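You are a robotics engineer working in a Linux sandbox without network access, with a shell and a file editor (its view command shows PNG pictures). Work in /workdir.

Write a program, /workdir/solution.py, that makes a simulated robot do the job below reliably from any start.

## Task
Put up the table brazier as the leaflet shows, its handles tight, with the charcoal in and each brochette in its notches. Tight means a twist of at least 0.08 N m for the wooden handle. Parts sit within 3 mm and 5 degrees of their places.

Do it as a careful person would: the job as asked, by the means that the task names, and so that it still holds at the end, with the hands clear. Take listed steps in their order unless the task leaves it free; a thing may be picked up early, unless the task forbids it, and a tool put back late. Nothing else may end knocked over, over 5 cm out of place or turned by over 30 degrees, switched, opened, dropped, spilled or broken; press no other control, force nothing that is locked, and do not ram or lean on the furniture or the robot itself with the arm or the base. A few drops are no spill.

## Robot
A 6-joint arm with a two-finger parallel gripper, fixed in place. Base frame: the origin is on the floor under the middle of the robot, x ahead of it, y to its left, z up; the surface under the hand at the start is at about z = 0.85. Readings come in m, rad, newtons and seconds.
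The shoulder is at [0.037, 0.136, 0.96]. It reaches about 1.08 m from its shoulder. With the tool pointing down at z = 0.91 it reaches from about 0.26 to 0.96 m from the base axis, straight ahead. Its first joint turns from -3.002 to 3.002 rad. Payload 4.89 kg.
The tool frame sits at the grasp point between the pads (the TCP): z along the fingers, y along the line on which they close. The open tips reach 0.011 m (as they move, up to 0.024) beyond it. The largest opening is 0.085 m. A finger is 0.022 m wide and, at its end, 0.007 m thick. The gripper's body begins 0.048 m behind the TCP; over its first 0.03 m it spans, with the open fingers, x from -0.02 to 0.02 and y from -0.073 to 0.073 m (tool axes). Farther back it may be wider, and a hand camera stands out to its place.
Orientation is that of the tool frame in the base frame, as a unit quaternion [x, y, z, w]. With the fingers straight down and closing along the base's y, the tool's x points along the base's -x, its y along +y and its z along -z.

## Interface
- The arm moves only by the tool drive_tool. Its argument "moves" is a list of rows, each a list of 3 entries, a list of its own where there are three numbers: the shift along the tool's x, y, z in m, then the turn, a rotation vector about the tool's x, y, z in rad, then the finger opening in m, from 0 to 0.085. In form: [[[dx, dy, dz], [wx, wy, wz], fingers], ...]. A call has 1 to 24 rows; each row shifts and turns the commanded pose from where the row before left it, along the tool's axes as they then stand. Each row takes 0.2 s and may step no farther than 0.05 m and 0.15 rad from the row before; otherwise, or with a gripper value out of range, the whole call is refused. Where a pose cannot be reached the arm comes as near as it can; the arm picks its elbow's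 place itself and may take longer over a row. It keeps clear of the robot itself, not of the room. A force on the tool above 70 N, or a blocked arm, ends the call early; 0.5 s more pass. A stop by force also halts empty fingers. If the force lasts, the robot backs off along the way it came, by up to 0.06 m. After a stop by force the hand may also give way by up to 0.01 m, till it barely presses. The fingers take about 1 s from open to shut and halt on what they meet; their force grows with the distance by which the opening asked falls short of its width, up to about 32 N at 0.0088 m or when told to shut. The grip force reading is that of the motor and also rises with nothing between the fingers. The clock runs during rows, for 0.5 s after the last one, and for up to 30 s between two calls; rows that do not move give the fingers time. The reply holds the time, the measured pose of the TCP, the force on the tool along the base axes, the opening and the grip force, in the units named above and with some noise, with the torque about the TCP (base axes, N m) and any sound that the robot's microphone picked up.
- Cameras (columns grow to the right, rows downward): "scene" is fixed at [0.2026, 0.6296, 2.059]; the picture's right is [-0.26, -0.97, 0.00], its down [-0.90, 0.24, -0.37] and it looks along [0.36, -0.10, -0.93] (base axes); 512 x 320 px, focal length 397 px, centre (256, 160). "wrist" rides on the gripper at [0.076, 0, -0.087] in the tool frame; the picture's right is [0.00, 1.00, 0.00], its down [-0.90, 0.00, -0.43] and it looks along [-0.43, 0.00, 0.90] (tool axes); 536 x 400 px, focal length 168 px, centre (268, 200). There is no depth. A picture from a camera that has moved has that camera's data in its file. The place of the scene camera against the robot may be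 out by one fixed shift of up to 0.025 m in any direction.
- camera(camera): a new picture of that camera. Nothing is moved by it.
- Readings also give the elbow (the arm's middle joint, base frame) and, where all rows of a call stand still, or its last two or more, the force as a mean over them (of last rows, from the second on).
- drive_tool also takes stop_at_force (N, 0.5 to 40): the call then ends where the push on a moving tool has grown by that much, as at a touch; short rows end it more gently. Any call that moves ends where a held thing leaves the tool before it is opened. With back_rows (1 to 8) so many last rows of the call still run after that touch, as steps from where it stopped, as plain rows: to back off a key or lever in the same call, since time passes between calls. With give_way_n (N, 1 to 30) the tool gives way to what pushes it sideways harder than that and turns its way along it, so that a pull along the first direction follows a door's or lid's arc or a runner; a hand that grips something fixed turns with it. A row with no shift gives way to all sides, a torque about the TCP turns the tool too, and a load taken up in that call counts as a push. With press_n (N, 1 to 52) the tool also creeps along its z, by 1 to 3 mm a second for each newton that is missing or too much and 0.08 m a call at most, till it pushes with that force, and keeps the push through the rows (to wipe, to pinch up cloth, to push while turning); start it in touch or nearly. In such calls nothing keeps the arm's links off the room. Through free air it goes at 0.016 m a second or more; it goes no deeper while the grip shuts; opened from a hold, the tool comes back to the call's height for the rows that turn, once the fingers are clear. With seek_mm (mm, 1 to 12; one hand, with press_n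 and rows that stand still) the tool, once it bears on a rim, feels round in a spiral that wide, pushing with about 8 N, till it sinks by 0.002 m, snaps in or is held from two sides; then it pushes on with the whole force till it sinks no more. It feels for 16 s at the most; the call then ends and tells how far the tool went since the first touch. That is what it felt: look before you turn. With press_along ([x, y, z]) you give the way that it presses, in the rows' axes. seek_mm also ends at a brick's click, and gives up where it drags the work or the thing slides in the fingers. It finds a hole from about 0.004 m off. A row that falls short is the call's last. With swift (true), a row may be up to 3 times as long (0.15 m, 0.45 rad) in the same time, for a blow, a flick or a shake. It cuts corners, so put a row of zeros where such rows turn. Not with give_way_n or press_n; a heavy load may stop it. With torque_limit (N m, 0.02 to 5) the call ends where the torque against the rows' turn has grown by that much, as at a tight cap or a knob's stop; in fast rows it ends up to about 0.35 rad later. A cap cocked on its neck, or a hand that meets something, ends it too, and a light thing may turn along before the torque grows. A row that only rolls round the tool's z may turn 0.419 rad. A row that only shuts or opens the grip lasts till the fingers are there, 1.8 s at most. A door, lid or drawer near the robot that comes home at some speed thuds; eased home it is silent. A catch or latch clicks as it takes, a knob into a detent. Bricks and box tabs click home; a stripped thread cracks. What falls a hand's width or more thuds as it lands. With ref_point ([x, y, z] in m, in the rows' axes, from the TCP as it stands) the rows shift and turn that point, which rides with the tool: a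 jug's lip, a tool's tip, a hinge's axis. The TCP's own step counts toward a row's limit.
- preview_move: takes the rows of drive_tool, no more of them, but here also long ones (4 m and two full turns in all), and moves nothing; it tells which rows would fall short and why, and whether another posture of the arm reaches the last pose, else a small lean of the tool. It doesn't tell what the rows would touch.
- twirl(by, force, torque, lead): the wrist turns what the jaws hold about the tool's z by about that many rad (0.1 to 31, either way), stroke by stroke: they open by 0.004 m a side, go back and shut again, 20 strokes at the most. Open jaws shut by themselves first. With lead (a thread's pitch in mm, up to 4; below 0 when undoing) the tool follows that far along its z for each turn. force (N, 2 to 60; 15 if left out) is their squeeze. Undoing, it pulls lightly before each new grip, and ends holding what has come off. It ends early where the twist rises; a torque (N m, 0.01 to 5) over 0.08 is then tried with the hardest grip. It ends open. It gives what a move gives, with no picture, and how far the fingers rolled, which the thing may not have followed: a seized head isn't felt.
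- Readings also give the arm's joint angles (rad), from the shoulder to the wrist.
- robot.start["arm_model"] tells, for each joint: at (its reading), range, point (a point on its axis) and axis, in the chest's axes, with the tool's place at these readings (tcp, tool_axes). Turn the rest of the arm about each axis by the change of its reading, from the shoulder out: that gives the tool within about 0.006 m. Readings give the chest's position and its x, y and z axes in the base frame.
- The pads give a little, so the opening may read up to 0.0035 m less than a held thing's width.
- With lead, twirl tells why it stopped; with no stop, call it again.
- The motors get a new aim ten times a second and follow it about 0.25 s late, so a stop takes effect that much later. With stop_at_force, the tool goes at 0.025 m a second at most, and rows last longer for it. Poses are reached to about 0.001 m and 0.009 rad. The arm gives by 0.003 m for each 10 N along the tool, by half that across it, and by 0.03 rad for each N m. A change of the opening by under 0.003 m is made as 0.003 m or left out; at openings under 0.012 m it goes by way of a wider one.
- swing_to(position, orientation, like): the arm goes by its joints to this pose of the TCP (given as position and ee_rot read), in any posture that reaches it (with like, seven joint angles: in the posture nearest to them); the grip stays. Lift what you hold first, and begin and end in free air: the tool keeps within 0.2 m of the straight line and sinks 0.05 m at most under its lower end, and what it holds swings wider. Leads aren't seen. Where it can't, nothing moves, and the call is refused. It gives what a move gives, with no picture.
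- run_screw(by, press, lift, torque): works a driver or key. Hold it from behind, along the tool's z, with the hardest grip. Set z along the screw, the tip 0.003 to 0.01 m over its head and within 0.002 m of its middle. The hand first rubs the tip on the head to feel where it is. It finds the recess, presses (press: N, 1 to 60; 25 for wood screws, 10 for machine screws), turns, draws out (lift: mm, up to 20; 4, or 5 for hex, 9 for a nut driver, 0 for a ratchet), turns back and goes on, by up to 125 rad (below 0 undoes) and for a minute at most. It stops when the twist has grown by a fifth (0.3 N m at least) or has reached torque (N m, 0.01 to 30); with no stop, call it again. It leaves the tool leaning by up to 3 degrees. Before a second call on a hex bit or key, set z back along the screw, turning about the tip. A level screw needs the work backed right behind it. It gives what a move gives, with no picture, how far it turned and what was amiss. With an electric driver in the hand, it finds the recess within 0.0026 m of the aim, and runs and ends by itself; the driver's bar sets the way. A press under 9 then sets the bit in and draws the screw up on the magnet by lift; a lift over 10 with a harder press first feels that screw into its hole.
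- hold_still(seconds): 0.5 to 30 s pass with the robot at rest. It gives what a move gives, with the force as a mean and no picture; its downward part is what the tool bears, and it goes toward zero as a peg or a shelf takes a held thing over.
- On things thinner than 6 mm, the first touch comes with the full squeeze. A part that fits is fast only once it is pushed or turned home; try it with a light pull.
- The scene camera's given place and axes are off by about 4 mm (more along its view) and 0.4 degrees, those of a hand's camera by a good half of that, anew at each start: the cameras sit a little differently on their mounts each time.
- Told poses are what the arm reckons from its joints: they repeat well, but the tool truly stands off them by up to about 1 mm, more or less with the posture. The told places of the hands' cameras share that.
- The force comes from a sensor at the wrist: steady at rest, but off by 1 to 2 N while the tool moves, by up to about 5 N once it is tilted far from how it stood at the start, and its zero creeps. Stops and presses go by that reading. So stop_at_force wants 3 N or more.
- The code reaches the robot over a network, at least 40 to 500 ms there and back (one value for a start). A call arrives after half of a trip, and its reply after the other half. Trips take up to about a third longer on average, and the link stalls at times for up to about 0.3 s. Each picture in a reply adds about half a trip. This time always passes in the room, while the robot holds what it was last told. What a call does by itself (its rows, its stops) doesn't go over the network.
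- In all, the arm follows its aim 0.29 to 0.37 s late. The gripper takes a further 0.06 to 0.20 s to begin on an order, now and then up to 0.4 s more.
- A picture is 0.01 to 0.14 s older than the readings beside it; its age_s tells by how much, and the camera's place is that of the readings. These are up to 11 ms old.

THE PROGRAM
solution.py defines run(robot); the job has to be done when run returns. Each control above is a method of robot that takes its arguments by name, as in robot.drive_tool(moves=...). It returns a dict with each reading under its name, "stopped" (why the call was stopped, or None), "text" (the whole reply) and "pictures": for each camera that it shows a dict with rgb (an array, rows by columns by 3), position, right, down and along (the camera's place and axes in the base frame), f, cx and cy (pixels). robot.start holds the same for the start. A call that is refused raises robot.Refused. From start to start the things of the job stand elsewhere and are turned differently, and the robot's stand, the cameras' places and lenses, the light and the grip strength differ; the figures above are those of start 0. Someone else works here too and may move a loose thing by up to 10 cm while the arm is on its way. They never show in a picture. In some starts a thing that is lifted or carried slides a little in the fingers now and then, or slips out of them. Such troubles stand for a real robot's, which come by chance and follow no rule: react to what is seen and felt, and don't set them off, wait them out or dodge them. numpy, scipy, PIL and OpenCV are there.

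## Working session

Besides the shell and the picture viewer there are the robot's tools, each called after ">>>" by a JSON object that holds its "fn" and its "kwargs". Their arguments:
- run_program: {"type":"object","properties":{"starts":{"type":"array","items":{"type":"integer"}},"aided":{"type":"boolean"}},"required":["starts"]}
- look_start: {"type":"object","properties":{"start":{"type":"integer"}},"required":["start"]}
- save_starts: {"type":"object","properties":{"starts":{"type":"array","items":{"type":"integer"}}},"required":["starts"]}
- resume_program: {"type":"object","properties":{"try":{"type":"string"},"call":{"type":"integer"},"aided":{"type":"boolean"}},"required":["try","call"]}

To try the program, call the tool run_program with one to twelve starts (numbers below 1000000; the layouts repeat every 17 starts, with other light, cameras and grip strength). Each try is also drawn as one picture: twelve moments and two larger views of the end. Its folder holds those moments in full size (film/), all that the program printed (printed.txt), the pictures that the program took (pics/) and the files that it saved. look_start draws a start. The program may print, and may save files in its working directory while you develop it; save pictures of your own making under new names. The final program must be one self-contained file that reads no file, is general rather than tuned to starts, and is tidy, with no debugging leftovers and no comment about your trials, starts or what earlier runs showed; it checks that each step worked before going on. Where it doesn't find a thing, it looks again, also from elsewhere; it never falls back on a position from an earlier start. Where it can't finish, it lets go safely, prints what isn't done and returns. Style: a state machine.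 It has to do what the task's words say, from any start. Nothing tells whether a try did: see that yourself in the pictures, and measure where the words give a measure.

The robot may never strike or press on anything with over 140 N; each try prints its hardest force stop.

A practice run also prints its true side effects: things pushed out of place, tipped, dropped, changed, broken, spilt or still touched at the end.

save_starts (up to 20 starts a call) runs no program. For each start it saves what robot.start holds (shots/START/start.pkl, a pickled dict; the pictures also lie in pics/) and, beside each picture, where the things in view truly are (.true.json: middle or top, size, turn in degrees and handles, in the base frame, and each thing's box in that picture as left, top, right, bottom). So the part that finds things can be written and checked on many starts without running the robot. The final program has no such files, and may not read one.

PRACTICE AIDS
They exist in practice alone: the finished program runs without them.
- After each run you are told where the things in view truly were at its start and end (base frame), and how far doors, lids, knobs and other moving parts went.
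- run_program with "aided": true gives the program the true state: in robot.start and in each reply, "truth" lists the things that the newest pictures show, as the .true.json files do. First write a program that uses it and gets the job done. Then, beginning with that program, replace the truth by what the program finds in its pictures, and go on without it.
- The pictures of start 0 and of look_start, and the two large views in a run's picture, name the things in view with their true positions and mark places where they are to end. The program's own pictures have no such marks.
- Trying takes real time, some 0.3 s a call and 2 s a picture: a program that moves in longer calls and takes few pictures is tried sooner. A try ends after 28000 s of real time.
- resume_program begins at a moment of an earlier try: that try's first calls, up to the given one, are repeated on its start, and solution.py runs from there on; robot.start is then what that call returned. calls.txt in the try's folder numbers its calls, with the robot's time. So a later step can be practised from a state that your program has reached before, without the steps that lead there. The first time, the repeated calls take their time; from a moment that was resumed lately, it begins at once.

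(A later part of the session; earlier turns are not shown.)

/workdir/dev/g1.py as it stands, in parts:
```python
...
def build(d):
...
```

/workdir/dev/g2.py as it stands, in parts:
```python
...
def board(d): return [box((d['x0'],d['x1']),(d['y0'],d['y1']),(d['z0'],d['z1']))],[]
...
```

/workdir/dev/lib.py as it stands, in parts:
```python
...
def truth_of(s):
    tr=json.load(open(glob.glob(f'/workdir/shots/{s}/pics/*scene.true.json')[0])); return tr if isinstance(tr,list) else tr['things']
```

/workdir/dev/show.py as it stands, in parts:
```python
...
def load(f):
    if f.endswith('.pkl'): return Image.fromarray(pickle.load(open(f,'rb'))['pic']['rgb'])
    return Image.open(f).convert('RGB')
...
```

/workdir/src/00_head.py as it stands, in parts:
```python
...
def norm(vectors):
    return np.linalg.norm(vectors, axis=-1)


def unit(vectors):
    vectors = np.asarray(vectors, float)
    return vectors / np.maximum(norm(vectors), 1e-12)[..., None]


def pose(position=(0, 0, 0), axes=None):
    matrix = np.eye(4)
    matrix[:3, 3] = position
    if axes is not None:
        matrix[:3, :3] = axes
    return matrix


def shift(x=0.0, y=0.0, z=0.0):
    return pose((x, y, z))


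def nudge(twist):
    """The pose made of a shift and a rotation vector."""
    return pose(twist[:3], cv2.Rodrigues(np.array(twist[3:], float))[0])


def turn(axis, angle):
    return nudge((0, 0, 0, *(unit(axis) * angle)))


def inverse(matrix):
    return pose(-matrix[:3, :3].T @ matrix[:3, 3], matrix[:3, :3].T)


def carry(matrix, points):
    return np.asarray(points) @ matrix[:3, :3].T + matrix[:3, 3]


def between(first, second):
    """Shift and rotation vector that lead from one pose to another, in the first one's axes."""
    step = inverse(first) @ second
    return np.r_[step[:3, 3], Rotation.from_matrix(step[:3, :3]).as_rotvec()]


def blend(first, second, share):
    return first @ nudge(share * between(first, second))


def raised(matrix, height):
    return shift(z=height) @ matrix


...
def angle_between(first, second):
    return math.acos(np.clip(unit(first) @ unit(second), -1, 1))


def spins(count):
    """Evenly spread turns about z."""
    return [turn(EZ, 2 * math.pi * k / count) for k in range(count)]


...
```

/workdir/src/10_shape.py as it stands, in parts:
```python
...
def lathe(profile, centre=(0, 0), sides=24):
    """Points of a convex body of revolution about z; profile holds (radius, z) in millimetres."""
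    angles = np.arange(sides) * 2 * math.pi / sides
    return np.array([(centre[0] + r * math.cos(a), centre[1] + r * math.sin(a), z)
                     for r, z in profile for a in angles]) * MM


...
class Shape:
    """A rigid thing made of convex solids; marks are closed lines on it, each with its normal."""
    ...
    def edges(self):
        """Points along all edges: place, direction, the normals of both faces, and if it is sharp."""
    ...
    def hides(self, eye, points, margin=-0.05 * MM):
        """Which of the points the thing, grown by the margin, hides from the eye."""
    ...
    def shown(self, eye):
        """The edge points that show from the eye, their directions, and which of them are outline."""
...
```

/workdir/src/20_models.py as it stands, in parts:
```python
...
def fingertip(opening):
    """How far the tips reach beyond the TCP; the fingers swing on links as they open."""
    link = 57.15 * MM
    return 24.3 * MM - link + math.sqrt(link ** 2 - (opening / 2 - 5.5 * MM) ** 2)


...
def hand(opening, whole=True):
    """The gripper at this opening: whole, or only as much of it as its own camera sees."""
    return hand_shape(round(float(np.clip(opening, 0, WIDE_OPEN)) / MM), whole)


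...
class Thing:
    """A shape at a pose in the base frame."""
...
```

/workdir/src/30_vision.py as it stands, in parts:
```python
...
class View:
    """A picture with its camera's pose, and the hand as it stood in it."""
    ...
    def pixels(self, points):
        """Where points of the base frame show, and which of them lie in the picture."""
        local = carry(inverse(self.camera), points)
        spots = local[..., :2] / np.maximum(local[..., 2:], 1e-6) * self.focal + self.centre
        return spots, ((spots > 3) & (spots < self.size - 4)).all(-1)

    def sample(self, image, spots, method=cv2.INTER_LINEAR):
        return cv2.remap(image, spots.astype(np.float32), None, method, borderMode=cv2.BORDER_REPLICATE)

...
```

View /workdir/v/o.png

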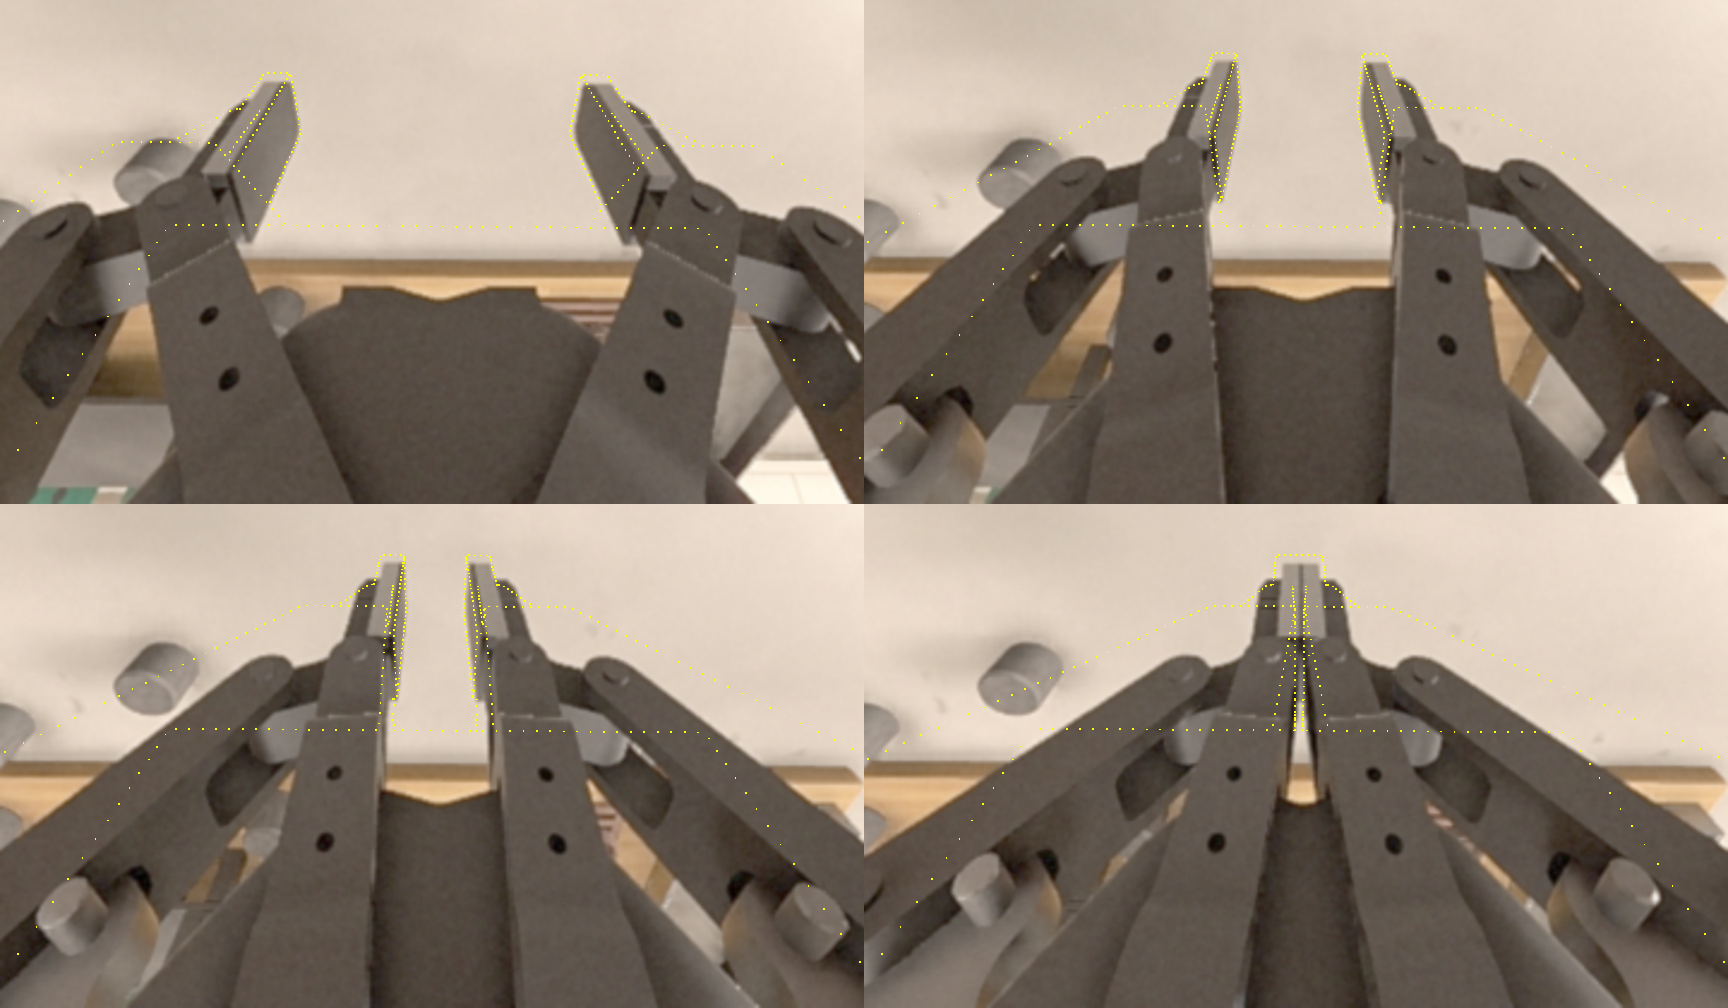

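```bash
cd /workdir; cat > src/50_room.py <<'E'


# ---------------------------------------------------------------- free space

class Room:
    """A height map of the table and the things on it, in the board's axes."""

    CELL = 1.5 * MM
    CORNER = np.array([-0.55, -0.9])
    CELLS = (667, 1200)
    GROWTH = (1, 1, 2, 4, 6)
    WIDEST = sum(GROWTH) * CELL

    def __init__(self, board, things):
        self.origin = board.pose
        self.back = inverse(board.pose)
        self.heights = np.full(self.CELLS, -BOARD_THICKNESS, np.float32)
        for thing in (board, *things):
            for solid in thing.shape.solids:
                self.add(carry(self.back @ thing.pose, solid))

    def add(self, solid):
        low, high = self.cell(solid.min(0)), self.cell(solid.max(0)) + 1
        xs, ys = (self.CORNER[k] + np.arange(low[k], high[k], dtype=np.float32) * self.CELL for k in (0, 1))
        top, bottom = np.full((len(xs), len(ys)), solid[:, 2].max()), solid[:, 2].min()
        for a, b, c, d in np.unique(ConvexHull(solid).equations.round(6), axis=0):
            level = (0.4 * self.CELL * math.hypot(a, b) - a * xs[:, None] - b * ys - d) / math.copysign(max(abs(c), 1e-6), c)
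            top, bottom = (np.minimum(top, level), bottom) if math.copysign(1, c) > 0 else (top, np.maximum(bottom, level))
        patch = self.heights[low[0]:high[0], low[1]:high[1]]
        patch[:] = np.where(top >= bottom - 1e-5, np.maximum(patch, top), patch)

    def cell(self, local):
        return np.clip(np.rint((local[..., :2] - self.CORNER) / self.CELL), 0, np.subtract(self.CELLS, 1)).astype(int)

    @functools.cached_property
    def grown(self):
        maps = [self.heights]
        for cells in self.GROWTH:
            maps.append(cv2.dilate(maps[-1], cv2.getStructuringElement(cv2.MORPH_ELLIPSE, (2 * cells + 1,) * 2)))
        return np.stack(maps, -1)

    def above(self, points):
        """How high each point stands over what lies under it."""
        local = carry(self.back, points)
        cell = self.cell(local)
        return local[..., 2] - self.heights[cell[..., 0], cell[..., 1]]

    def clearance(self, points):
        """The least distance of the points from anything in the map, up to WIDEST; below zero, inside."""
        local = carry(self.back, points)
        cell = self.cell(local)
        gaps = local[:, 2:] - self.grown[cell[:, 0], cell[:, 1]]
        return np.minimum(gaps, np.cumsum((0,) + self.GROWTH) * self.CELL).max(1).min()

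    def in_sight(self, eye, points):
        shares = np.geomspace(0.03, 1, 40)[:, None, None]
        return (self.above(points + shares * (eye - points)) > -1 * MM).all(0)

    def settle(self, shape, at):
        """The pose in which the shape comes to rest here, tipping over an edge if it must."""
        middle = carry(at, shape.middle)
        points = carry(at, shape.skin) - middle
        tilt = np.eye(3)
        for step in (12, 6, 3, 1.5):
            tilts = np.array([tilt] + [turn(spin[:3, 0], k * step * DEG)[:3, :3] @ tilt for spin in spins(8) for k in (1, 2)])
            needs = -self.above(points @ tilts.transpose(0, 2, 1) + middle).min(1)
            best = np.argmin(needs + 0.2 * MM * (np.arange(len(tilts)) > 0))
            tilt = tilts[best]
        return pose(middle + needs[best] * EZ, tilt) @ pose(-middle) @ at
E
cat > src/60_arm.py <<'E'


# ---------------------------------------------------------------- the arm

class Chain:
    """The arm's kinematics, elbow up. A posture holds base, shoulder and elbow angles,
    then the pitch, roll and spin of the tool against the plane of the arm."""

    BALL = lathe([(1000, 0), (700, -700), (0, -1000)], sides=8)[:17]

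    def __init__(self, start):
        model = start["arm_model"]
        points, axes = np.array(model["point"]), unit(model["axis"])
        side = axes[1]

        def length(first, second):
            link = points[second] - points[first]
            return norm(link - (link @ side) * side)

        self.foot = points[0] + start["chest position"]
        self.upper, self.fore = length(1, 3), length(3, 4)
        self.sideways = (points[5] - points[0]) @ side
        self.wrist = (points[5] - points[6]) @ axes[5]
        self.flange = norm(model["tcp"] - points[5] + self.wrist * axes[5])
        self.last_spin = model["range"][6][1] - 0.06

    def joints(self, posture):
        """Places of the elbow and of the three wrist joints, and the pose of the tool."""
        base, shoulder, elbow, pitch, roll, spin = posture
        plane = pose(self.foot) @ turn(EZ, base)
        first = self.upper * np.array([math.sin(shoulder), 0, math.cos(shoulder)])
        second = first + self.fore * np.array([math.sin(shoulder + elbow), 0, math.cos(shoulder + elbow)])
        third = second + self.sideways * EY
        head = plane @ pose(third) @ turn(EY, pitch) @ shift(x=self.wrist)
        tool = head @ turn(EX, roll) @ turn(EZ, spin) @ DOWNWARD @ shift(z=self.flange)
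        return np.vstack([carry(plane, [first, second, third]), head[:3, 3]]), tool

    def tool(self, posture):
        return self.joints(posture)[1]

    def solve(self, tool, least_bend=0.2):
        """The posture that puts the tool at this pose, or None."""
        x, y, z = tool[:3, 3] - self.flange * tool[:3, 2] - self.foot
        radius = math.hypot(x, y)
        if radius < 0.3:
            return None
        base = math.atan2(y, x) - math.asin(self.sideways / radius)
        axes = (turn(EZ, -base) @ tool @ DOWNWARD)[:3, :3]
        pitch, roll = math.atan2(axes[0, 2], axes[2, 2]), -math.asin(np.clip(axes[1, 2], -1, 1))
        spin = math.atan2(axes[1, 0], axes[1, 1])
        out = math.sqrt(radius ** 2 - self.sideways ** 2) - self.wrist * math.cos(pitch)
        up = z + self.wrist * math.sin(pitch)
        bend = (out ** 2 + up ** 2 - self.upper ** 2 - self.fore ** 2) / (2 * self.upper * self.fore)
        if not -0.85 < bend < math.cos(least_bend) or abs(spin) > self.last_spin or abs(roll) > 1.25:
            return None
        elbow = math.acos(bend)
        shoulder = math.atan2(out, up) - math.atan2(self.fore * math.sin(elbow), self.upper + self.fore * bend)
        return np.array([base, shoulder, elbow, pitch, roll, spin]) if shoulder + elbow - pitch > -1.05 else None

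    def body(self, posture):
        """Points on the underside of the forearm and the wrist."""
        (elbow, first, second, third), tool = self.joints(posture)
        centres = [first + share * (elbow - first) for share in (0, 0.15, 0.3, 0.5)]
        centres += [(first + second) / 2, second, second + 0.3 * (second - third), third, third - 0.04 * tool[:3, 2]]
        return (np.array(centres)[:, None] + 0.052 * self.BALL).reshape(-1, 3)


class Arm:
    """Drives the robot along poses and keeps its latest readings."""

    MOST_ROWS = 24

    def __init__(self, robot):
        self.robot = robot
        self.chain = Chain(robot.start)
        self.read(robot.start)
        self.aim = self.tool
        self.opening = min(self.width, WIDE_OPEN)
        self.correction = HOME

    def read(self, reply):
        self.reply = reply
        self.tool = pose(reply["position"], Rotation.from_quat(reply["ee_rot"]).as_matrix())
        self.width = reply["width"]
        self.force = np.array(reply.get("mean force", reply["ft_force"]))

    def drive(self, poses, **options):
        """Runs one row for each pose; tells whether the call went through to its end."""
        steps = [between(a, b) for a, b in zip([self.aim] + poses, poses)]
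        rows = [[step[:3].tolist(), step[3:].tolist(), float(self.opening)] for step in steps]
        self.read(self.robot.drive_tool(moves=rows, **options))
        error = between(poses[-1], self.tool)
        arrived = not self.reply["stopped"] and norm(error[:3]) < 5 * MM and norm(error[3:]) < 0.05
        self.aim = poses[-1] if arrived else self.tool
        return arrived

    def follow(self, path, stride, **options):
        """Goes through the poses in rows of the stride at most, starting and stopping gently."""
        path = [self.aim] + list(path)
        steps = np.array([between(a, b) for a, b in zip(path, path[1:])])
        costs = np.maximum(norm(steps[:, :3]) / stride, norm(steps[:, 3:]) / min(4.5 * stride, 0.14))
        marks = np.r_[0, np.cumsum(costs + 1e-6)]
        calls = math.ceil(marks[-1] / (self.MOST_ROWS - 4))
        count = math.ceil(marks[-1] / calls) + 4
        ease = np.cumsum(np.minimum(np.minimum(np.arange(1, count + 1), np.arange(count, 0, -1)), 3))
        for call in range(calls):
            places = np.interp((call + ease / ease[-1]) / calls * marks[-1], marks, np.arange(len(path)))
            starts = np.minimum(places.astype(int), len(path) - 2)
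            if not self.drive([blend(path[k], path[k + 1], at - k) for k, at in zip(starts, places)], **options):
                return False
        return True

    def trim(self, goal):
        """Takes out what the readings show is left between the tool and the goal."""
        for _ in range(3):
            error = between(self.tool, goal)
            if norm(error[:3]) < 0.35 * MM and norm(error[3:]) < 0.004:
                break
            if norm(error[:3]) > 0.02 or norm(error[3:]) > 0.1 or not self.drive([self.aim @ nudge(error)]):
                return False
        self.aim = goal
        return True

    def feel(self, goal, force, stride=2 * MM):
        """Goes slowly to the goal; tells whether it got there without a touch."""
        return self.follow([goal], stride, stop_at_force=force)

    def grip(self, opening):
        """Sets the fingers and waits for them."""
        if abs(opening - self.opening) > 0.5 * MM:
            self.opening = float(np.clip(opening, 0, WIDE_OPEN))
            self.drive([self.aim] * 3)

    def look(self):
        picture = self.robot.camera(camera="wrist")["pictures"]["wrist"]
        return View(picture, self.correction, Thing(hand(self.width, whole=False), self.tool))


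class Route:
    """Finds ways for the hand, and for what it holds, through a room."""

    MARGIN = 11 * MM

    def __init__(self, chain, room, opening, load=None):
        self.chain = chain
        self.room = room
        self.points = hand(opening).skin
        if load is not None:
            self.points = np.vstack([self.points, carry(load.pose, load.shape.skin)])

    def clearance(self, posture):
        return self.room.clearance(np.vstack([carry(self.chain.tool(posture), self.points), self.chain.body(posture)]))

    def straight(self, start, goal, least_bend=0.1):
        """Postures along the straight line between two poses of the tool, or None."""
        step = between(start, goal)
        count = 1 + int(max(norm(step[:3]) / (6 * MM), norm(step[3:]) / 0.04))
        postures = [self.chain.solve(start @ nudge(step * k / count), least_bend) for k in range(count + 1)]
        if any(posture is None for posture in postures) or np.abs(np.diff(postures, axis=0)).max() > 1:
            return None
        return postures

    @staticmethod
    def swing(start, goal):
        count = 2 + int(np.abs(goal - start) @ (0.8, 0.8, 0.5, 0.25, 0.25, 0.12) / (14 * MM))
        return list(np.linspace(start, goal, count))

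    def lifts(self, tool):
        """Ways up from a pose, lowest first; they draw in toward the robot where the reach ends."""
        inward = unit((self.chain.foot - tool[:3, 3]) * (1, 1, 0))
        found = []
        for height in (0, 0.025, 0.05, 0.08, 0.12, 0.17, 0.25):
            for draw in np.array((0, 0.2, 0.4, 0.7, 1.2)) * height:
                way = self.straight(tool, pose(height * EZ + draw * inward) @ tool)
                if way:
                    found.append((height, way))
                    break
        return found

    def plan(self, start, goal):
        """Legs of tool poses that lead from the start to the goal clear of everything, or None."""
        ends = [self.chain.solve(tool, 0.02) for tool in (start, goal)]
        if any(posture is None for posture in ends):
            return None
        slack = [min(self.clearance(posture), self.MARGIN) - 1.6 * MM for posture in ends]

        def clear(postures):
            for posture in postures[1::3] + postures[2::3] + postures[::3]:
                tool = self.chain.tool(posture)
                away = [norm(tool[:2, 3] - end[:2, 3]) + 0.2 * abs(tool[2, 3] - end[2, 3]) for end in (start, goal)]
                if self.clearance(posture) < min(self.MARGIN, *(room + 0.2 * far for room, far in zip(slack, away))):
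                    return False
            return True

        ups, downs = ([(0, [posture])] + [lift for lift in self.lifts(tool)[1:] if clear(lift[1])]
                      for tool, posture in zip((start, goal), ends))
        for (_, up), (_, down) in sorted(itertools.product(ups, downs), key=lambda pair: pair[0][0] + pair[1][0]):
            middle = (up[-1] + down[-1]) / 2
            for vias in ([], [middle + (0, -0.15, 0.15, 0, 0, 0)], [middle + (0, -0.45, 0.55, 0, 0, 0)]):
                stops = [up[-1], *vias, down[-1]]
                swings = [self.swing(a, b) for a, b in zip(stops, stops[1:])]
                if all(clear(swing) for swing in swings):
                    legs = [leg for leg in (up, *swings, down[::-1]) if len(leg) > 1]
                    return [[self.chain.tool(posture) for posture in leg[1:]] for leg in legs]
        return None
E
cat > dev/t7.py <<'E'
exec(open('/workdir/dev/lib.py').read())
for s in (0,4,13):
    st=pickle.load(open(f'/workdir/shots/{s}/start.pkl','rb')); ch=Chain(st)
    T=pose(st['position'],Rotation.from_quat(st['ee_rot']).as_matrix()); q=ch.solve(T)
    print(q,st['joint angles'],between(T,ch.tool(q)).round(5),ch.upper,ch.fore,ch.sideways,ch.wrist,ch.flange)
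b=Thing(BOARD,shift(0.792,0.365,0.862))
t=time.time(); r=Room(b,[Thing(FITTINGS,b.pose),Thing(CLUTTER,b.pose),Thing(FRAME,raised(b.pose,0.03)),Thing(PAN,b.pose@shift(-0.05,0.5,0)@turn(EZ,1)@turn(EY,0.2))]); print(time.time()-t); r.grown; print(time.time()-t)
t=time.time(); P=r.settle(BRIQUETTE,b.pose@shift(-0.126,0,0.02)); print(between(b.pose,P),time.time()-t)
P=r.settle(PAN,b.pose@shift(-0.14,-0.2,0.02)); print(between(b.pose,P),time.time()-t)
Image.fromarray(np.clip((r.heights[::-1,::-1]+0.012)*2500,0,255).astype('u1')).save('/workdir/v/o.png')
R=Route(ch,r,0.085); t=time.time(); legs=R.plan(shift(0.7,0.3,0.92)@DOWNWARD,shift(0.7,-0.1,0.92)@DOWNWARD); print(time.time()-t,[(len(l),l[-1][:3,3]) for l in legs])
for z in (0.93,0.94,0.95): print(z,[ (l,ch.solve(shift(0.792,0.525,z)@turn((0.58,-0.81,0),l*DEG)@DOWNWARD,0.0)) for l in (0,1,2)])
E
python3 dev/t7.py
```

```text
[ 0.1669 -0.2704  1.6254  0.0003 -0.002  -0.1649] [0.166, -0.271, 0.0, 1.627, 1.356, 1.573, 0.164] [-0.  0.  0.  0. -0. -0.] 0.42500405599312324 0.3920450098554531 0.13398013358443456 0.09998103482164133 0.24209012783659858
[ 0.0435 -0.1862  1.6226 -0.     -0.     -0.0435] [0.044, -0.187, 0.0, 1.623, 1.436, 1.571, 0.044] [ 0.  0.  0.  0. -0.  0.] 0.4249597307493903 0.39200843052925194 0.13401647757231774 0.0999868250703749 0.2420100087407344
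[-0.593  -0.0096  1.447  -0.0044  0.0006  0.593 ] [-0.593, -0.009, 0.0, 1.447, 1.442, 1.571, -0.593] [-0.  0. -0.  0. -0.  0.] 0.42501774752567745 0.3920631574017751 0.13400072612775293 0.0999674348121626 0.2419814859270428
0.04918313026428223
0.09981346130371094
[-0.126   0.      0.0079 -0.     -0.5236 -0.    ] 0.03308439254760742
[-0.1388 -0.1999  0.0038  0.0087 -0.1475 -0.0116] 0.15095877647399902
0.2547111511230469 [(42, array([0.6737, 0.0987, 0.9478])), (27, array([ 0.7 , -0.1 ,  0.92]))]
0.93 [(0, None), (1, array([ 0.4722,  1.2274,  0.1714, -0.0173,  0.0026, -0.4722])), (2, array([ 0.4715,  1.1798,  0.2723, -0.0345,  0.0052, -0.4716]))]
0.94 [(0, None), (1, array([ 0.4722,  1.2695,  0.059 , -0.0173,  0.0026, -0.4722])), (2, array([ 0.4715,  1.1931,  0.2197, -0.0345,  0.0052, -0.4716]))]
0.95 [(0, None), (1, None), (2, array([ 0.4715,  1.2167,  0.146 , -0.0345,  0.0052, -0.4716]))]
```

View /workdir/v/o.png

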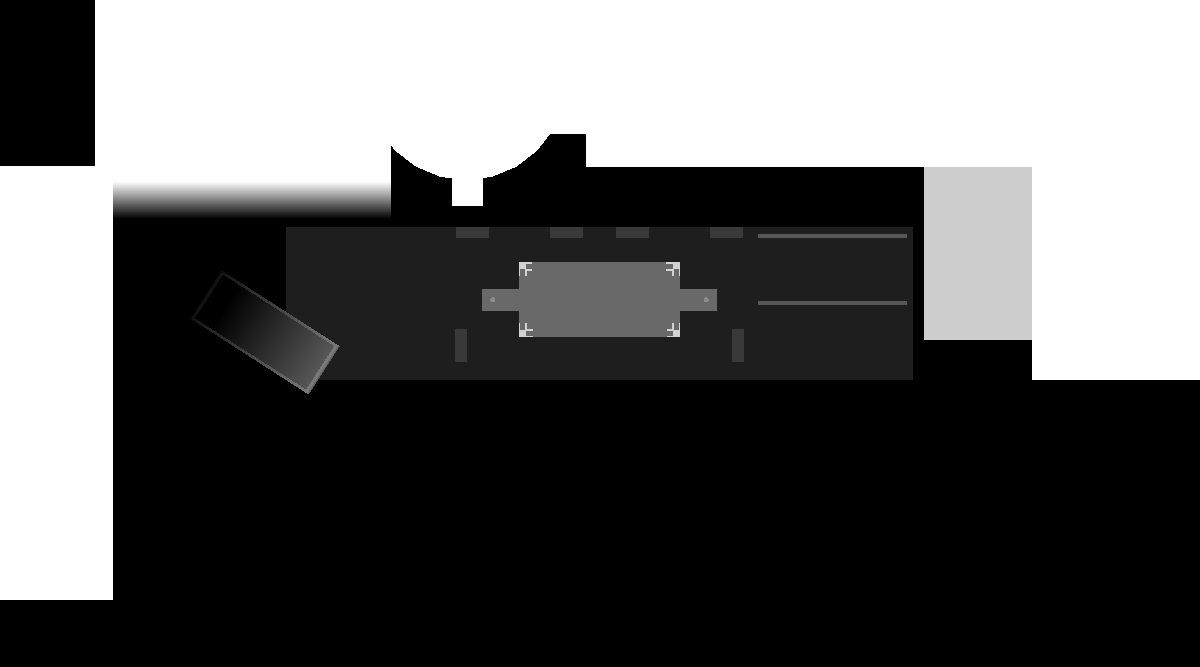

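```bash
cd /workdir; cat > src/55_search.py <<'E'


# ---------------------------------------------------------------- finding things

def board_guesses(view):
    """Rough poses of the board in the scene picture, best first: a long plank with a dark middle."""
    cell = 6 * MM
    x, y = np.meshgrid(np.arange(-0.17, 0.16, cell), np.arange(-0.5, 0.5, cell), indexing="ij")
    plank, middle = (np.abs(x + 5 * MM) < 0.115) & (np.abs(y) < 0.469), (np.abs(x) < 0.056) & (np.abs(y) < 0.12)
    patterns = np.float32([plank & ~middle, 1 - 0.4 * plank - 1.2 * middle])
    red, green, blue = np.moveaxis(view.image + 10, -1, 0)
    features = [np.clip(np.log(red / blue), -1, 1.2), np.log(green)]
    grid = np.stack(np.meshgrid(np.arange(-0.2, 1.4, cell), np.arange(-1.5, 1.5, cell), [0], indexing="ij"), -1)[:, :, 0]
    found = []
    for yaw in np.arange(-60, 61, 2) * DEG:
        plane = shift(z=TABLE_HEIGHT + 0.025) @ turn(EZ, yaw)
        spots = view.pixels(carry(plane, grid))[0]
        match = sum(cv2.matchTemplate(view.sample(feature, spots), pattern, cv2.TM_CCOEFF_NORMED)
                    for feature, pattern in zip(features, patterns))
        corner = np.unravel_index(match.argmax(), match.shape)
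        found.append((match.max(), plane @ pose(grid[corner] - (x[0, 0], y[0, 0], 0.025 - BOARD_THICKNESS))))
    return [at for _, at in apart(found, 0.08)]


def apart(scored, distance):
    """The best of the scored poses, each at least the distance from all better ones."""
    kept = []
    for score, at in sorted(scored, key=lambda item: -item[0]):
        if all(norm(at[:3, 3] - other[:3, 3]) > distance for _, other in kept):
            kept.append((score, at))
    return kept


class Sweep:
    """A view made ready for trying many poses at once: edges by direction, and what is covered."""

    BINS = 8

    def __init__(self, view, known):
        self.view = view
        dx, dy = (cv2.Sobel(view.image, -1, *order) / 8 for order in ((1, 0), (0, 1)))
        even, odd = (dx * dx - dy * dy).sum(2), 2 * (dx * dy).sum(2)
        size = np.hypot(even, odd) + 1e-6
        strength = view.strength(np.sqrt(size))
        self.free = np.ones(size.shape, np.float32)
        for thing in (*known, view.gripper):
            for solid in thing.shape.solids:
                spots, inside = view.pixels(carry(thing.pose, solid))
                if inside.any():
                    outline = cv2.convexHull(np.clip(spots, -2000, 2000).round().astype(np.int32))
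                    cv2.fillConvexPoly(self.free, outline, 0)
        self.free = cv2.erode(self.free, np.ones((3, 3)), borderValue=0)
        layers = []
        for angle in np.arange(self.BINS) * 2 * math.pi / self.BINS:
            layer = strength * np.maximum((even * math.cos(angle) + odd * math.sin(angle)) / size, 0) ** 2
            layer = cv2.dilate(layer.astype(np.float32), np.ones((3, 3)))
            layers.append((layer - 0.6 * cv2.blur(layer, (17, 17))) * self.free)
        self.edges = np.stack(layers)

    def locate(self, points, places):
        """Pixels of the points, shifted to each of the places."""
        view = self.view
        local = np.float32(places @ view.camera[:3, :3])[:, None] + np.float32(carry(inverse(view.camera), points))
        scale = view.focal / np.maximum(local[..., 2], 1e-3)
        return tuple(np.clip(local[..., k] * scale + view.centre[k] + 0.5, 0, view.size[k] - 1).astype(int) for k in (1, 0))

    def outline(self, shape, axes, places):
        """For each place, the sum of edge responses along the shape's outline and the count of free points."""
        middle = pose(places.mean(0), axes)
        points, ways, outline = shape.shown(carry(inverse(middle), self.view.eye))
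        pick = np.flatnonzero(outline)[::max(1, outline.sum() // 60)]
        points, ways = points[pick] @ axes.T, ways[pick] @ axes.T
        along = np.subtract(*(self.view.pixels(points + middle[:3, 3] + k * MM * ways)[0] for k in (1, 0)))
        bins = np.rint(np.arctan2(along[:, 0], -along[:, 1]) / math.pi * self.BINS).astype(int) % self.BINS
        rows, columns = self.locate(points, places)
        return np.array([self.edges[bins, rows, columns].mean(1), self.free[rows, columns].mean(1)])
E
cat > src/70_site.py <<'E'


# ---------------------------------------------------------------- the work place as it is known

def grid(centre, xs, ys, step):
    """Points on a level grid round a pose, along its own axes."""
    return carry(centre, [(x, y, 0) for x in np.arange(xs[0], xs[1] + step / 2, step)
                          for y in np.arange(ys[0], ys[1] + step / 2, step)])


class Site:
    """The board, the frame and the parts that have been found."""

    def __init__(self, board_pose):
        self.board = Thing(BOARD, board_pose)
        self.frame = Thing(FRAME, raised(board_pose, FRAME_HEIGHT))
        self.parts = []

    def things(self, without=None):
        return [thing for thing in (Thing(FITTINGS, self.board.pose), self.frame, *self.parts) if thing is not without]

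    def room(self, without=None):
        return Room(self.board, [Thing(CLUTTER, self.board.pose), *self.things(without)])


def leans(angles, count):
    return [HOME] + [turn(spin[:3, 0], angle * DEG) for angle in angles for spin in spins(count)]


def viewpoints(chain, room, opening, now, points, distance, earlier=(), yaw=None):
    """Tool poses that show the points well and from other sides than the earlier eyes, best first."""
    target = points.mean(0)
    posture_now = chain.solve(now, 0.02)
    options = []
    for spin, lean, spot in itertools.product(spins(12), leans((22, 40), 8), ((0, -0.3), (-0.4, -0.2), (0.4, -0.2), (0, -0.05))):
        tool = lean @ spin @ DOWNWARD
        camera = tool @ CAMERA_MOUNT
        way = camera[:3, :3] @ unit((*spot, 1))
        for stretch in (1, 1.3, 1.7):
            eye = target - stretch * distance * way
            tool[:3, 3] = eye - camera[:3, 3]
            posture = chain.solve(tool, 0.25)
            if posture is not None:
                slant = angle_between(way, -EZ)
                cost = 3 * (stretch - 1) + 0.6 * angle_between(lean[:3, 2], EZ) + 3 * max(slant - 0.25 - 0.3 * bool(earlier), 0)
                cost += sum(4 * max(0.7 - angle_between(way, target - other), 0) for other in earlier)
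                cost += 0.25 * abs(posture[5] - posture_now[5]) if posture_now is not None else 0
                cost += 2 * angle_between(spin[:3, 0], turn(EZ, yaw)[:3, 0]) if yaw is not None else 0
                options.append((cost, tool, posture))
                break
    route, gripper, rated = Route(chain, room, opening), hand(opening, whole=False), []
    for cost, tool, posture in sorted(options, key=lambda option: option[0]):
        if len(rated) >= 3 and cost > rated[2][0]:
            break
        if route.clearance(posture) > 0.018:
            local = carry(inverse(tool @ CAMERA_MOUNT), points)
            seen = (np.abs(local[:, :2]) < local[:, 2:] * (1.4, 1.1)).all(1)
            seen &= ~gripper.hides(CAMERA_MOUNT[:3, 3], carry(inverse(tool), points), 2 * MM)
            seen &= room.in_sight(carry(tool, CAMERA_MOUNT[:3, 3]), points)
            rated = sorted(rated + [(cost + 5 * (1 - seen.mean()), tool)], key=lambda option: option[0])
    return [tool for _, tool in rated[:3]]
E
cat > dev/t8.py <<'E'
exec(open('/workdir/dev/lib.py').read())
for s in range(17):
    st=pickle.load(open(f'/workdir/shots/{s}/start.pkl','rb'))
    t=time.time(); g=board_guesses(View(st['pictures']['scene'])); F=[x for x in truth_of(s) if 'frame' in x['name']][0]['centre']
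    print(s,(between(shift(F[0],F[1],0.862),g[0])*1000).round(),len(g),round(time.time()-t,1))
ch=Chain(st); site=Site(g[0]); room=site.room(); t=time.time()
T=pose(st['position'],Rotation.from_quat(st['ee_rot']).as_matrix())
for x,y in ((-0.13,0.45),(0.04,0.45),(0.04,0.2),(0.04,-0.4)):
    v=viewpoints(ch,room,0.085,T,grid(g[0]@shift(x,y),(-0.08,0.08),(-0.12,0.12),0.04),0.26); print(between(g[0],v[0]@CAMERA_MOUNT)[:3],ch.solve(v[0]),time.time()-t)
E
python3 dev/t8.py
```

```text
0 [ -270. -1105.     0.     0.     0.  -244.] 9 1.6
1 [ 0. -3.  0.  0.  0.  0.] 9 1.1
2 [-8.  7.  0.  0.  0.  0.] 10 1.4
3 [20. -9.  0.  0.  0.  0.] 9 1.3
4 [ 6. -9.  0.  0.  0.  0.] 7 1.4
5 [ 4. 11.  0.  0.  0.  0.] 9 1.3
6 [ -4. -13.   0.   0.   0.   0.] 16 1.5
7 [-8. -3.  0.  0.  0.  0.] 10 1.5
8 [ 2. -1.  0.  0.  0.  0.] 6 1.7
9 [2. 3. 0. 0. 0. 0.] 9 1.5
10 [-2. -9.  0.  0.  0.  0.] 11 1.7
11 [ 2. 11.  0.  0.  0.  0.] 9 1.5
12 [  4. -20.   0.   0.   0.  35.] 10 1.7
13 [ 20. -15.   0.   0.   0.   0.] 15 1.6
14 [-4. -7.  0.  0.  0.  0.] 12 1.7
15 [-12.   7.   0.   0.   0.   0.] 6 1.6
16 [-4.  3.  0.  0.  0.  0.] 11 1.7
[-0.1595  0.3805  0.2488] [ 0.8887  0.8658  0.8052 -0.3821 -0.0386  2.2604] 0.3744230270385742
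[-0.0349  0.3976  0.2434] [ 0.8218  1.163   0.4003 -0.5191 -0.4901  2.9761] 0.5381984710693359
[-0.0377  0.1654  0.2457] [ 0.6648  0.8352  0.8357 -0.3079 -0.2332  1.4659] 0.8216536045074463
[ 0.0054 -0.42    0.2569] [-0.1983  0.619   1.0366 -0.      0.      0.7219] 1.1061716079711914
```

```bash
cd /workdir; python3 - <<'E'
import re
p='src/55_search.py'; s=open(p).read()
s=s.replace('''        spots = view.pixels(carry(plane, grid))[0]
        match = sum(cv2.matchTemplate(view.sample(feature, spots), pattern, cv2.TM_CCOEFF_NORMED)
                    for feature, pattern in zip(features, patterns))
''','''        spots, inside = view.pixels(carry(plane, floor))
        match = sum(cv2.matchTemplate(np.where(inside, view.sample(feature, spots), np.median(feature)),
                                      pattern, cv2.TM_CCOEFF) / pattern.std()
                    for feature, pattern in zip(features, patterns))
''').replace("grid = np.stack(np.meshgrid","floor = np.stack(np.meshgrid").replace("pose(grid[corner]","pose(floor[corner]")
open(p,'w').write(s)
E
python3 dev/t8.py | head -17
```

```text
0 [ 5.  8.  0.  0.  0. 35.] 7 1.8
1 [ 0. -3.  0.  0.  0.  0.] 6 1.7
2 [-8.  7.  0.  0.  0.  0.] 6 1.8
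3 [  -29. -1218.     0.     0.     0.   244.] 6 1.7
4 [ 6. -9.  0.  0.  0.  0.] 4 1.9
5 [ 4. 11.  0.  0.  0.  0.] 5 1.8
6 [-409. 1249.    0.    0.    0.  768.] 16 1.7
7 [  -59. -1179.     0.     0.     0.   209.] 10 1.7
8 [-478. -151.    0.    0.    0.    0.] 5 1.5
9 [2. 3. 0. 0. 0. 0.] 4 1.7
10 [-2. -9.  0.  0.  0.  0.] 7 1.8
11 [-632. -921.    0.    0.    0. -628.] 9 1.8
12 [  4. -20.   0.   0.   0.  35.] 7 1.7
13 [-421. -226.    0.    0.    0.   70.] 8 1.7
14 [-4. -7.  0.  0.  0.  0.] 7 1.7
15 [-12.   1.   0.   0.   0.   0.] 3 1.8
16 [-4.  3.  0.  0.  0.  0.] 7 1.9
```

```bash
cd /workdir; python3 - <<'E'
p='src/55_search.py'; s=open(p).read()
a=s.index('def board_guesses'); b=s.index('def apart')
s=s[:a]+'''def board_guesses(view):
    """Rough poses of the board in the scene picture, best first: a long plank of wood,
    the dark frame on its middle, the green sides along its far edge."""
    cell, height = 6 * MM, 25 * MM
    x, y = np.meshgrid(np.arange(-0.17, 0.18, cell), np.arange(-0.5, 0.5, cell), indexing="ij")
    plank = (np.abs(x + 5 * MM) < 0.115) & (np.abs(y) < 0.469)
    frame = (np.abs(x) < 0.056) & (np.abs(y) < 0.12)
    sides = (np.abs(x - 0.112) < 0.022) & (np.abs(y) < 0.23)
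    patterns = np.float32([plank & ~frame & ~sides, 1 - 0.4 * plank - 1.2 * frame - 0.8 * sides, sides])
    red, green, blue = np.moveaxis(np.log(view.image + 10), -1, 0)
    features = [red - blue, green, np.maximum(green - red, -0.1)]
    floor = np.stack(np.meshgrid(np.arange(-0.1, 1.4, cell), np.arange(-1.4, 1.4, cell), [0], indexing="ij"), -1)[:, :, 0]
    faint = np.float32(0.03 * (np.indices(floor.shape[:2]).sum(0) % 2))
    found = []
    for yaw in np.arange(-60, 61, 2) * DEG:
        plane = shift(z=TABLE_HEIGHT + height) @ turn(EZ, yaw)
        spots, inside = view.pixels(carry(plane, floor))
        match = sum(cv2.matchTemplate(np.where(inside, view.sample(feature, spots), np.median(feature)) + faint,
                                      pattern, cv2.TM_CCOEFF_NORMED) for feature, pattern in zip(features, patterns))
        corner = np.unravel_index(match.argmax(), match.shape)
        found.append((match.max(), plane @ pose(floor[corner] - (x[0, 0], y[0, 0], height - BOARD_THICKNESS))))
    return apart(found, 0.08)


'''+s[b:]
open(p,'w').write(s)
E
sed -i 's/g=board_guesses(View(st\[.pictures.\]\[.scene.\]));/gg=board_guesses(View(st["pictures"]["scene"])); g=[a for _,a in gg];/; s/len(g),round/[round(float(a),2) for a,_ in gg[:2]],round/' dev/t8.py; python3 dev/t8.py | head -17
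```

```text
0 [10. -0.  0.  0.  0. 35.] [1.61, 0.85] 1.9
1 [ 4. -5.  0.  0.  0.  0.] [1.75, 0.96] 1.3
2 [-4.  5.  0.  0.  0.  0.] [1.78, 0.64] 1.3
3 [ 30. -29.   0.   0.   0.   0.] [1.48, 0.91] 1.6
4 [10. -5.  0.  0.  0.  0.] [1.71, 0.83] 1.6
5 [8. 9. 0. 0. 0. 0.] [1.76, 0.94] 1.4
6 [ 6. -9.  0.  0.  0.  0.] [1.74, 0.75] 1.2
7 [ 8. -5.  0.  0.  0.  0.] [1.43, 1.04] 1.2
8 [12. -3.  0.  0.  0.  0.] [1.77, 0.85] 1.1
9 [0. 1. 0. 0. 0. 0.] [1.67, 1.11] 1.3
10 [  2. -11.   0.   0.   0.   0.] [1.86, 0.66] 1.3
11 [6. 9. 0. 0. 0. 0.] [1.32, 1.02] 1.6
12 [  8. -16.   0.   0.   0.  35.] [1.55, 1.09] 1.6
13 [ 36. -17.   0.   0.   0.   0.] [1.62, 1.0] 1.7
14 [ 6. -9.  0.  0.  0.  0.] [1.7, 0.85] 1.6
15 [-8.  5.  0.  0.  0.  0.] [1.75, 0.77] 1.7
16 [0. 1. 0. 0. 0. 0.] [1.71, 0.72] 1.8
```

```bash
cd /workdir; cat > dev/build.sh <<'E'
#!/bin/bash
# build.sh [hook files...]
cd /workdir; cat src/*.py "$@" > solution.py; python3 -c "import ast;ast.parse(open('solution.py').read())" && wc -l solution.py
E
chmod +x dev/build.sh
cat > dev/collect.py <<'E'

import pickle,time
def scan0(shape, attitudes, sweeps, places):
    found=[]
    for axes in attitudes:
        e,f=sum(s.outline(shape,axes,places) for s in sweeps); sc=e/(f+0.3); k=sc.argmax(); found.append((sc[k],pose(places[k],axes)))
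    return apart(found,0.02)
def run(robot):
    t0=time.time(); arm=Arm(robot); saved=[]
    site=Site(board_guesses(View(robot.start['pictures']['scene']))[0][1])
    arm.grip(WIDE_OPEN)
    def room():
        low=Thing(Shape([box((-260,130),(-520,650),(0,75))]),site.board.pose)
        return Room(site.board,[Thing(CLUTTER,site.board.pose),low])
    def go(tool,rm):
        legs=Route(arm.chain,rm,arm.opening).plan(arm.aim,tool)
        if legs is None: print('no route'); return False
        for leg in legs:
            if not arm.follow(leg,0.045): print('halted',arm.reply['text'][:200]); return False
        return True
    def look(points,dist,earlier=(),yaw=None,tag=''):
        for tool in viewpoints(arm.chain,site.room(),arm.opening,arm.aim,points,dist,earlier,yaw):
            if go(tool,site.room()):
                rep=robot.camera(camera='wrist'); pic=rep['pictures']['wrist']
                saved.append(dict(pic=pic,tool=arm.tool,width=arm.width,tag=tag,truth=rep.get('truth'),err=between(arm.aim,arm.tool)))
                return View(pic,arm.correction,Thing(hand(arm.width,False),arm.tool))
    views=[]
    for x,ys in ((-0.13,(-0.42,-0.21,0,0.22,0.46)),(0.04,(0.46,0.22,0,-0.21,-0.42))):
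        for y in ys:
            v=look(grid(site.board.pose@shift(x,y,0.01),(-0.08,0.08),(-0.12,0.12),0.04),0.26,tag='S'); views+=[v]*bool(v)
    near=sorted(views,key=lambda v:norm(v.eye-site.frame.middle))[:3]
    sc=scan0(FRAME,[(site.frame.pose@turn(EZ,a*DEG))[:3,:3] for a in range(-6,7,2)],[Sweep(v,[]) for v in near],grid(site.frame.pose,(-.06,.06),(-.06,.06),0.003))
    site.frame.pose=fit(FRAME,sc[0][1],near); site.board.pose=raised(site.frame.pose,-FRAME_HEIGHT)
    print('scan',[round(float(s),2) for s,_ in sc[:2]],between(HOME,site.frame.pose).round(4))
    close=[]
    for y,yaw in ((-0.07,0),(-0.07,2.2),(0.07,0.4),(0.07,-1.8)):
        pts=grid(site.frame.pose@shift(0,y,0.002),(-0.05,0.05),(-0.08,0.08),0.02)
        v=look(pts,0.17,yaw=yaw,tag='C'); close+=[v]*bool(v)
    F=fit(FRAME,site.frame.pose,close+near,recalibrate=True); site.frame.pose=F
    print('cal',between(HOME,F).round(4),between(close[0].told,close[0].camera).round(4))
    arm.grip(0.03); T=F@shift(-0.02,-0.02,fingertip(0.03))@DOWNWARD; T[:3,:3]=DOWNWARD[:3,:3]
    go(raised(T,0.010),site.room()); e0=between(arm.tool,arm.aim); arm.trim(arm.aim); e1=between(arm.tool,raised(T,0.010)); print('trim',(e0*1e3).round(1),(e1*1e3).round(1))
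    r=arm.feel(raised(T,-0.006),4,0.001); z=arm.tool[2,3]-fingertip(arm.width); print('touch',r,round(z,4),arm.force,arm.width)
    arm.follow([raised(T,0.05)],0.03)
    pickle.dump(dict(views=saved,touch=z,force=arm.force,F=F),open('survey.pkl','wb')); print('time',time.time()-t0)
E
dev/build.sh dev/collect.py
```

```text
899 solution.py
```

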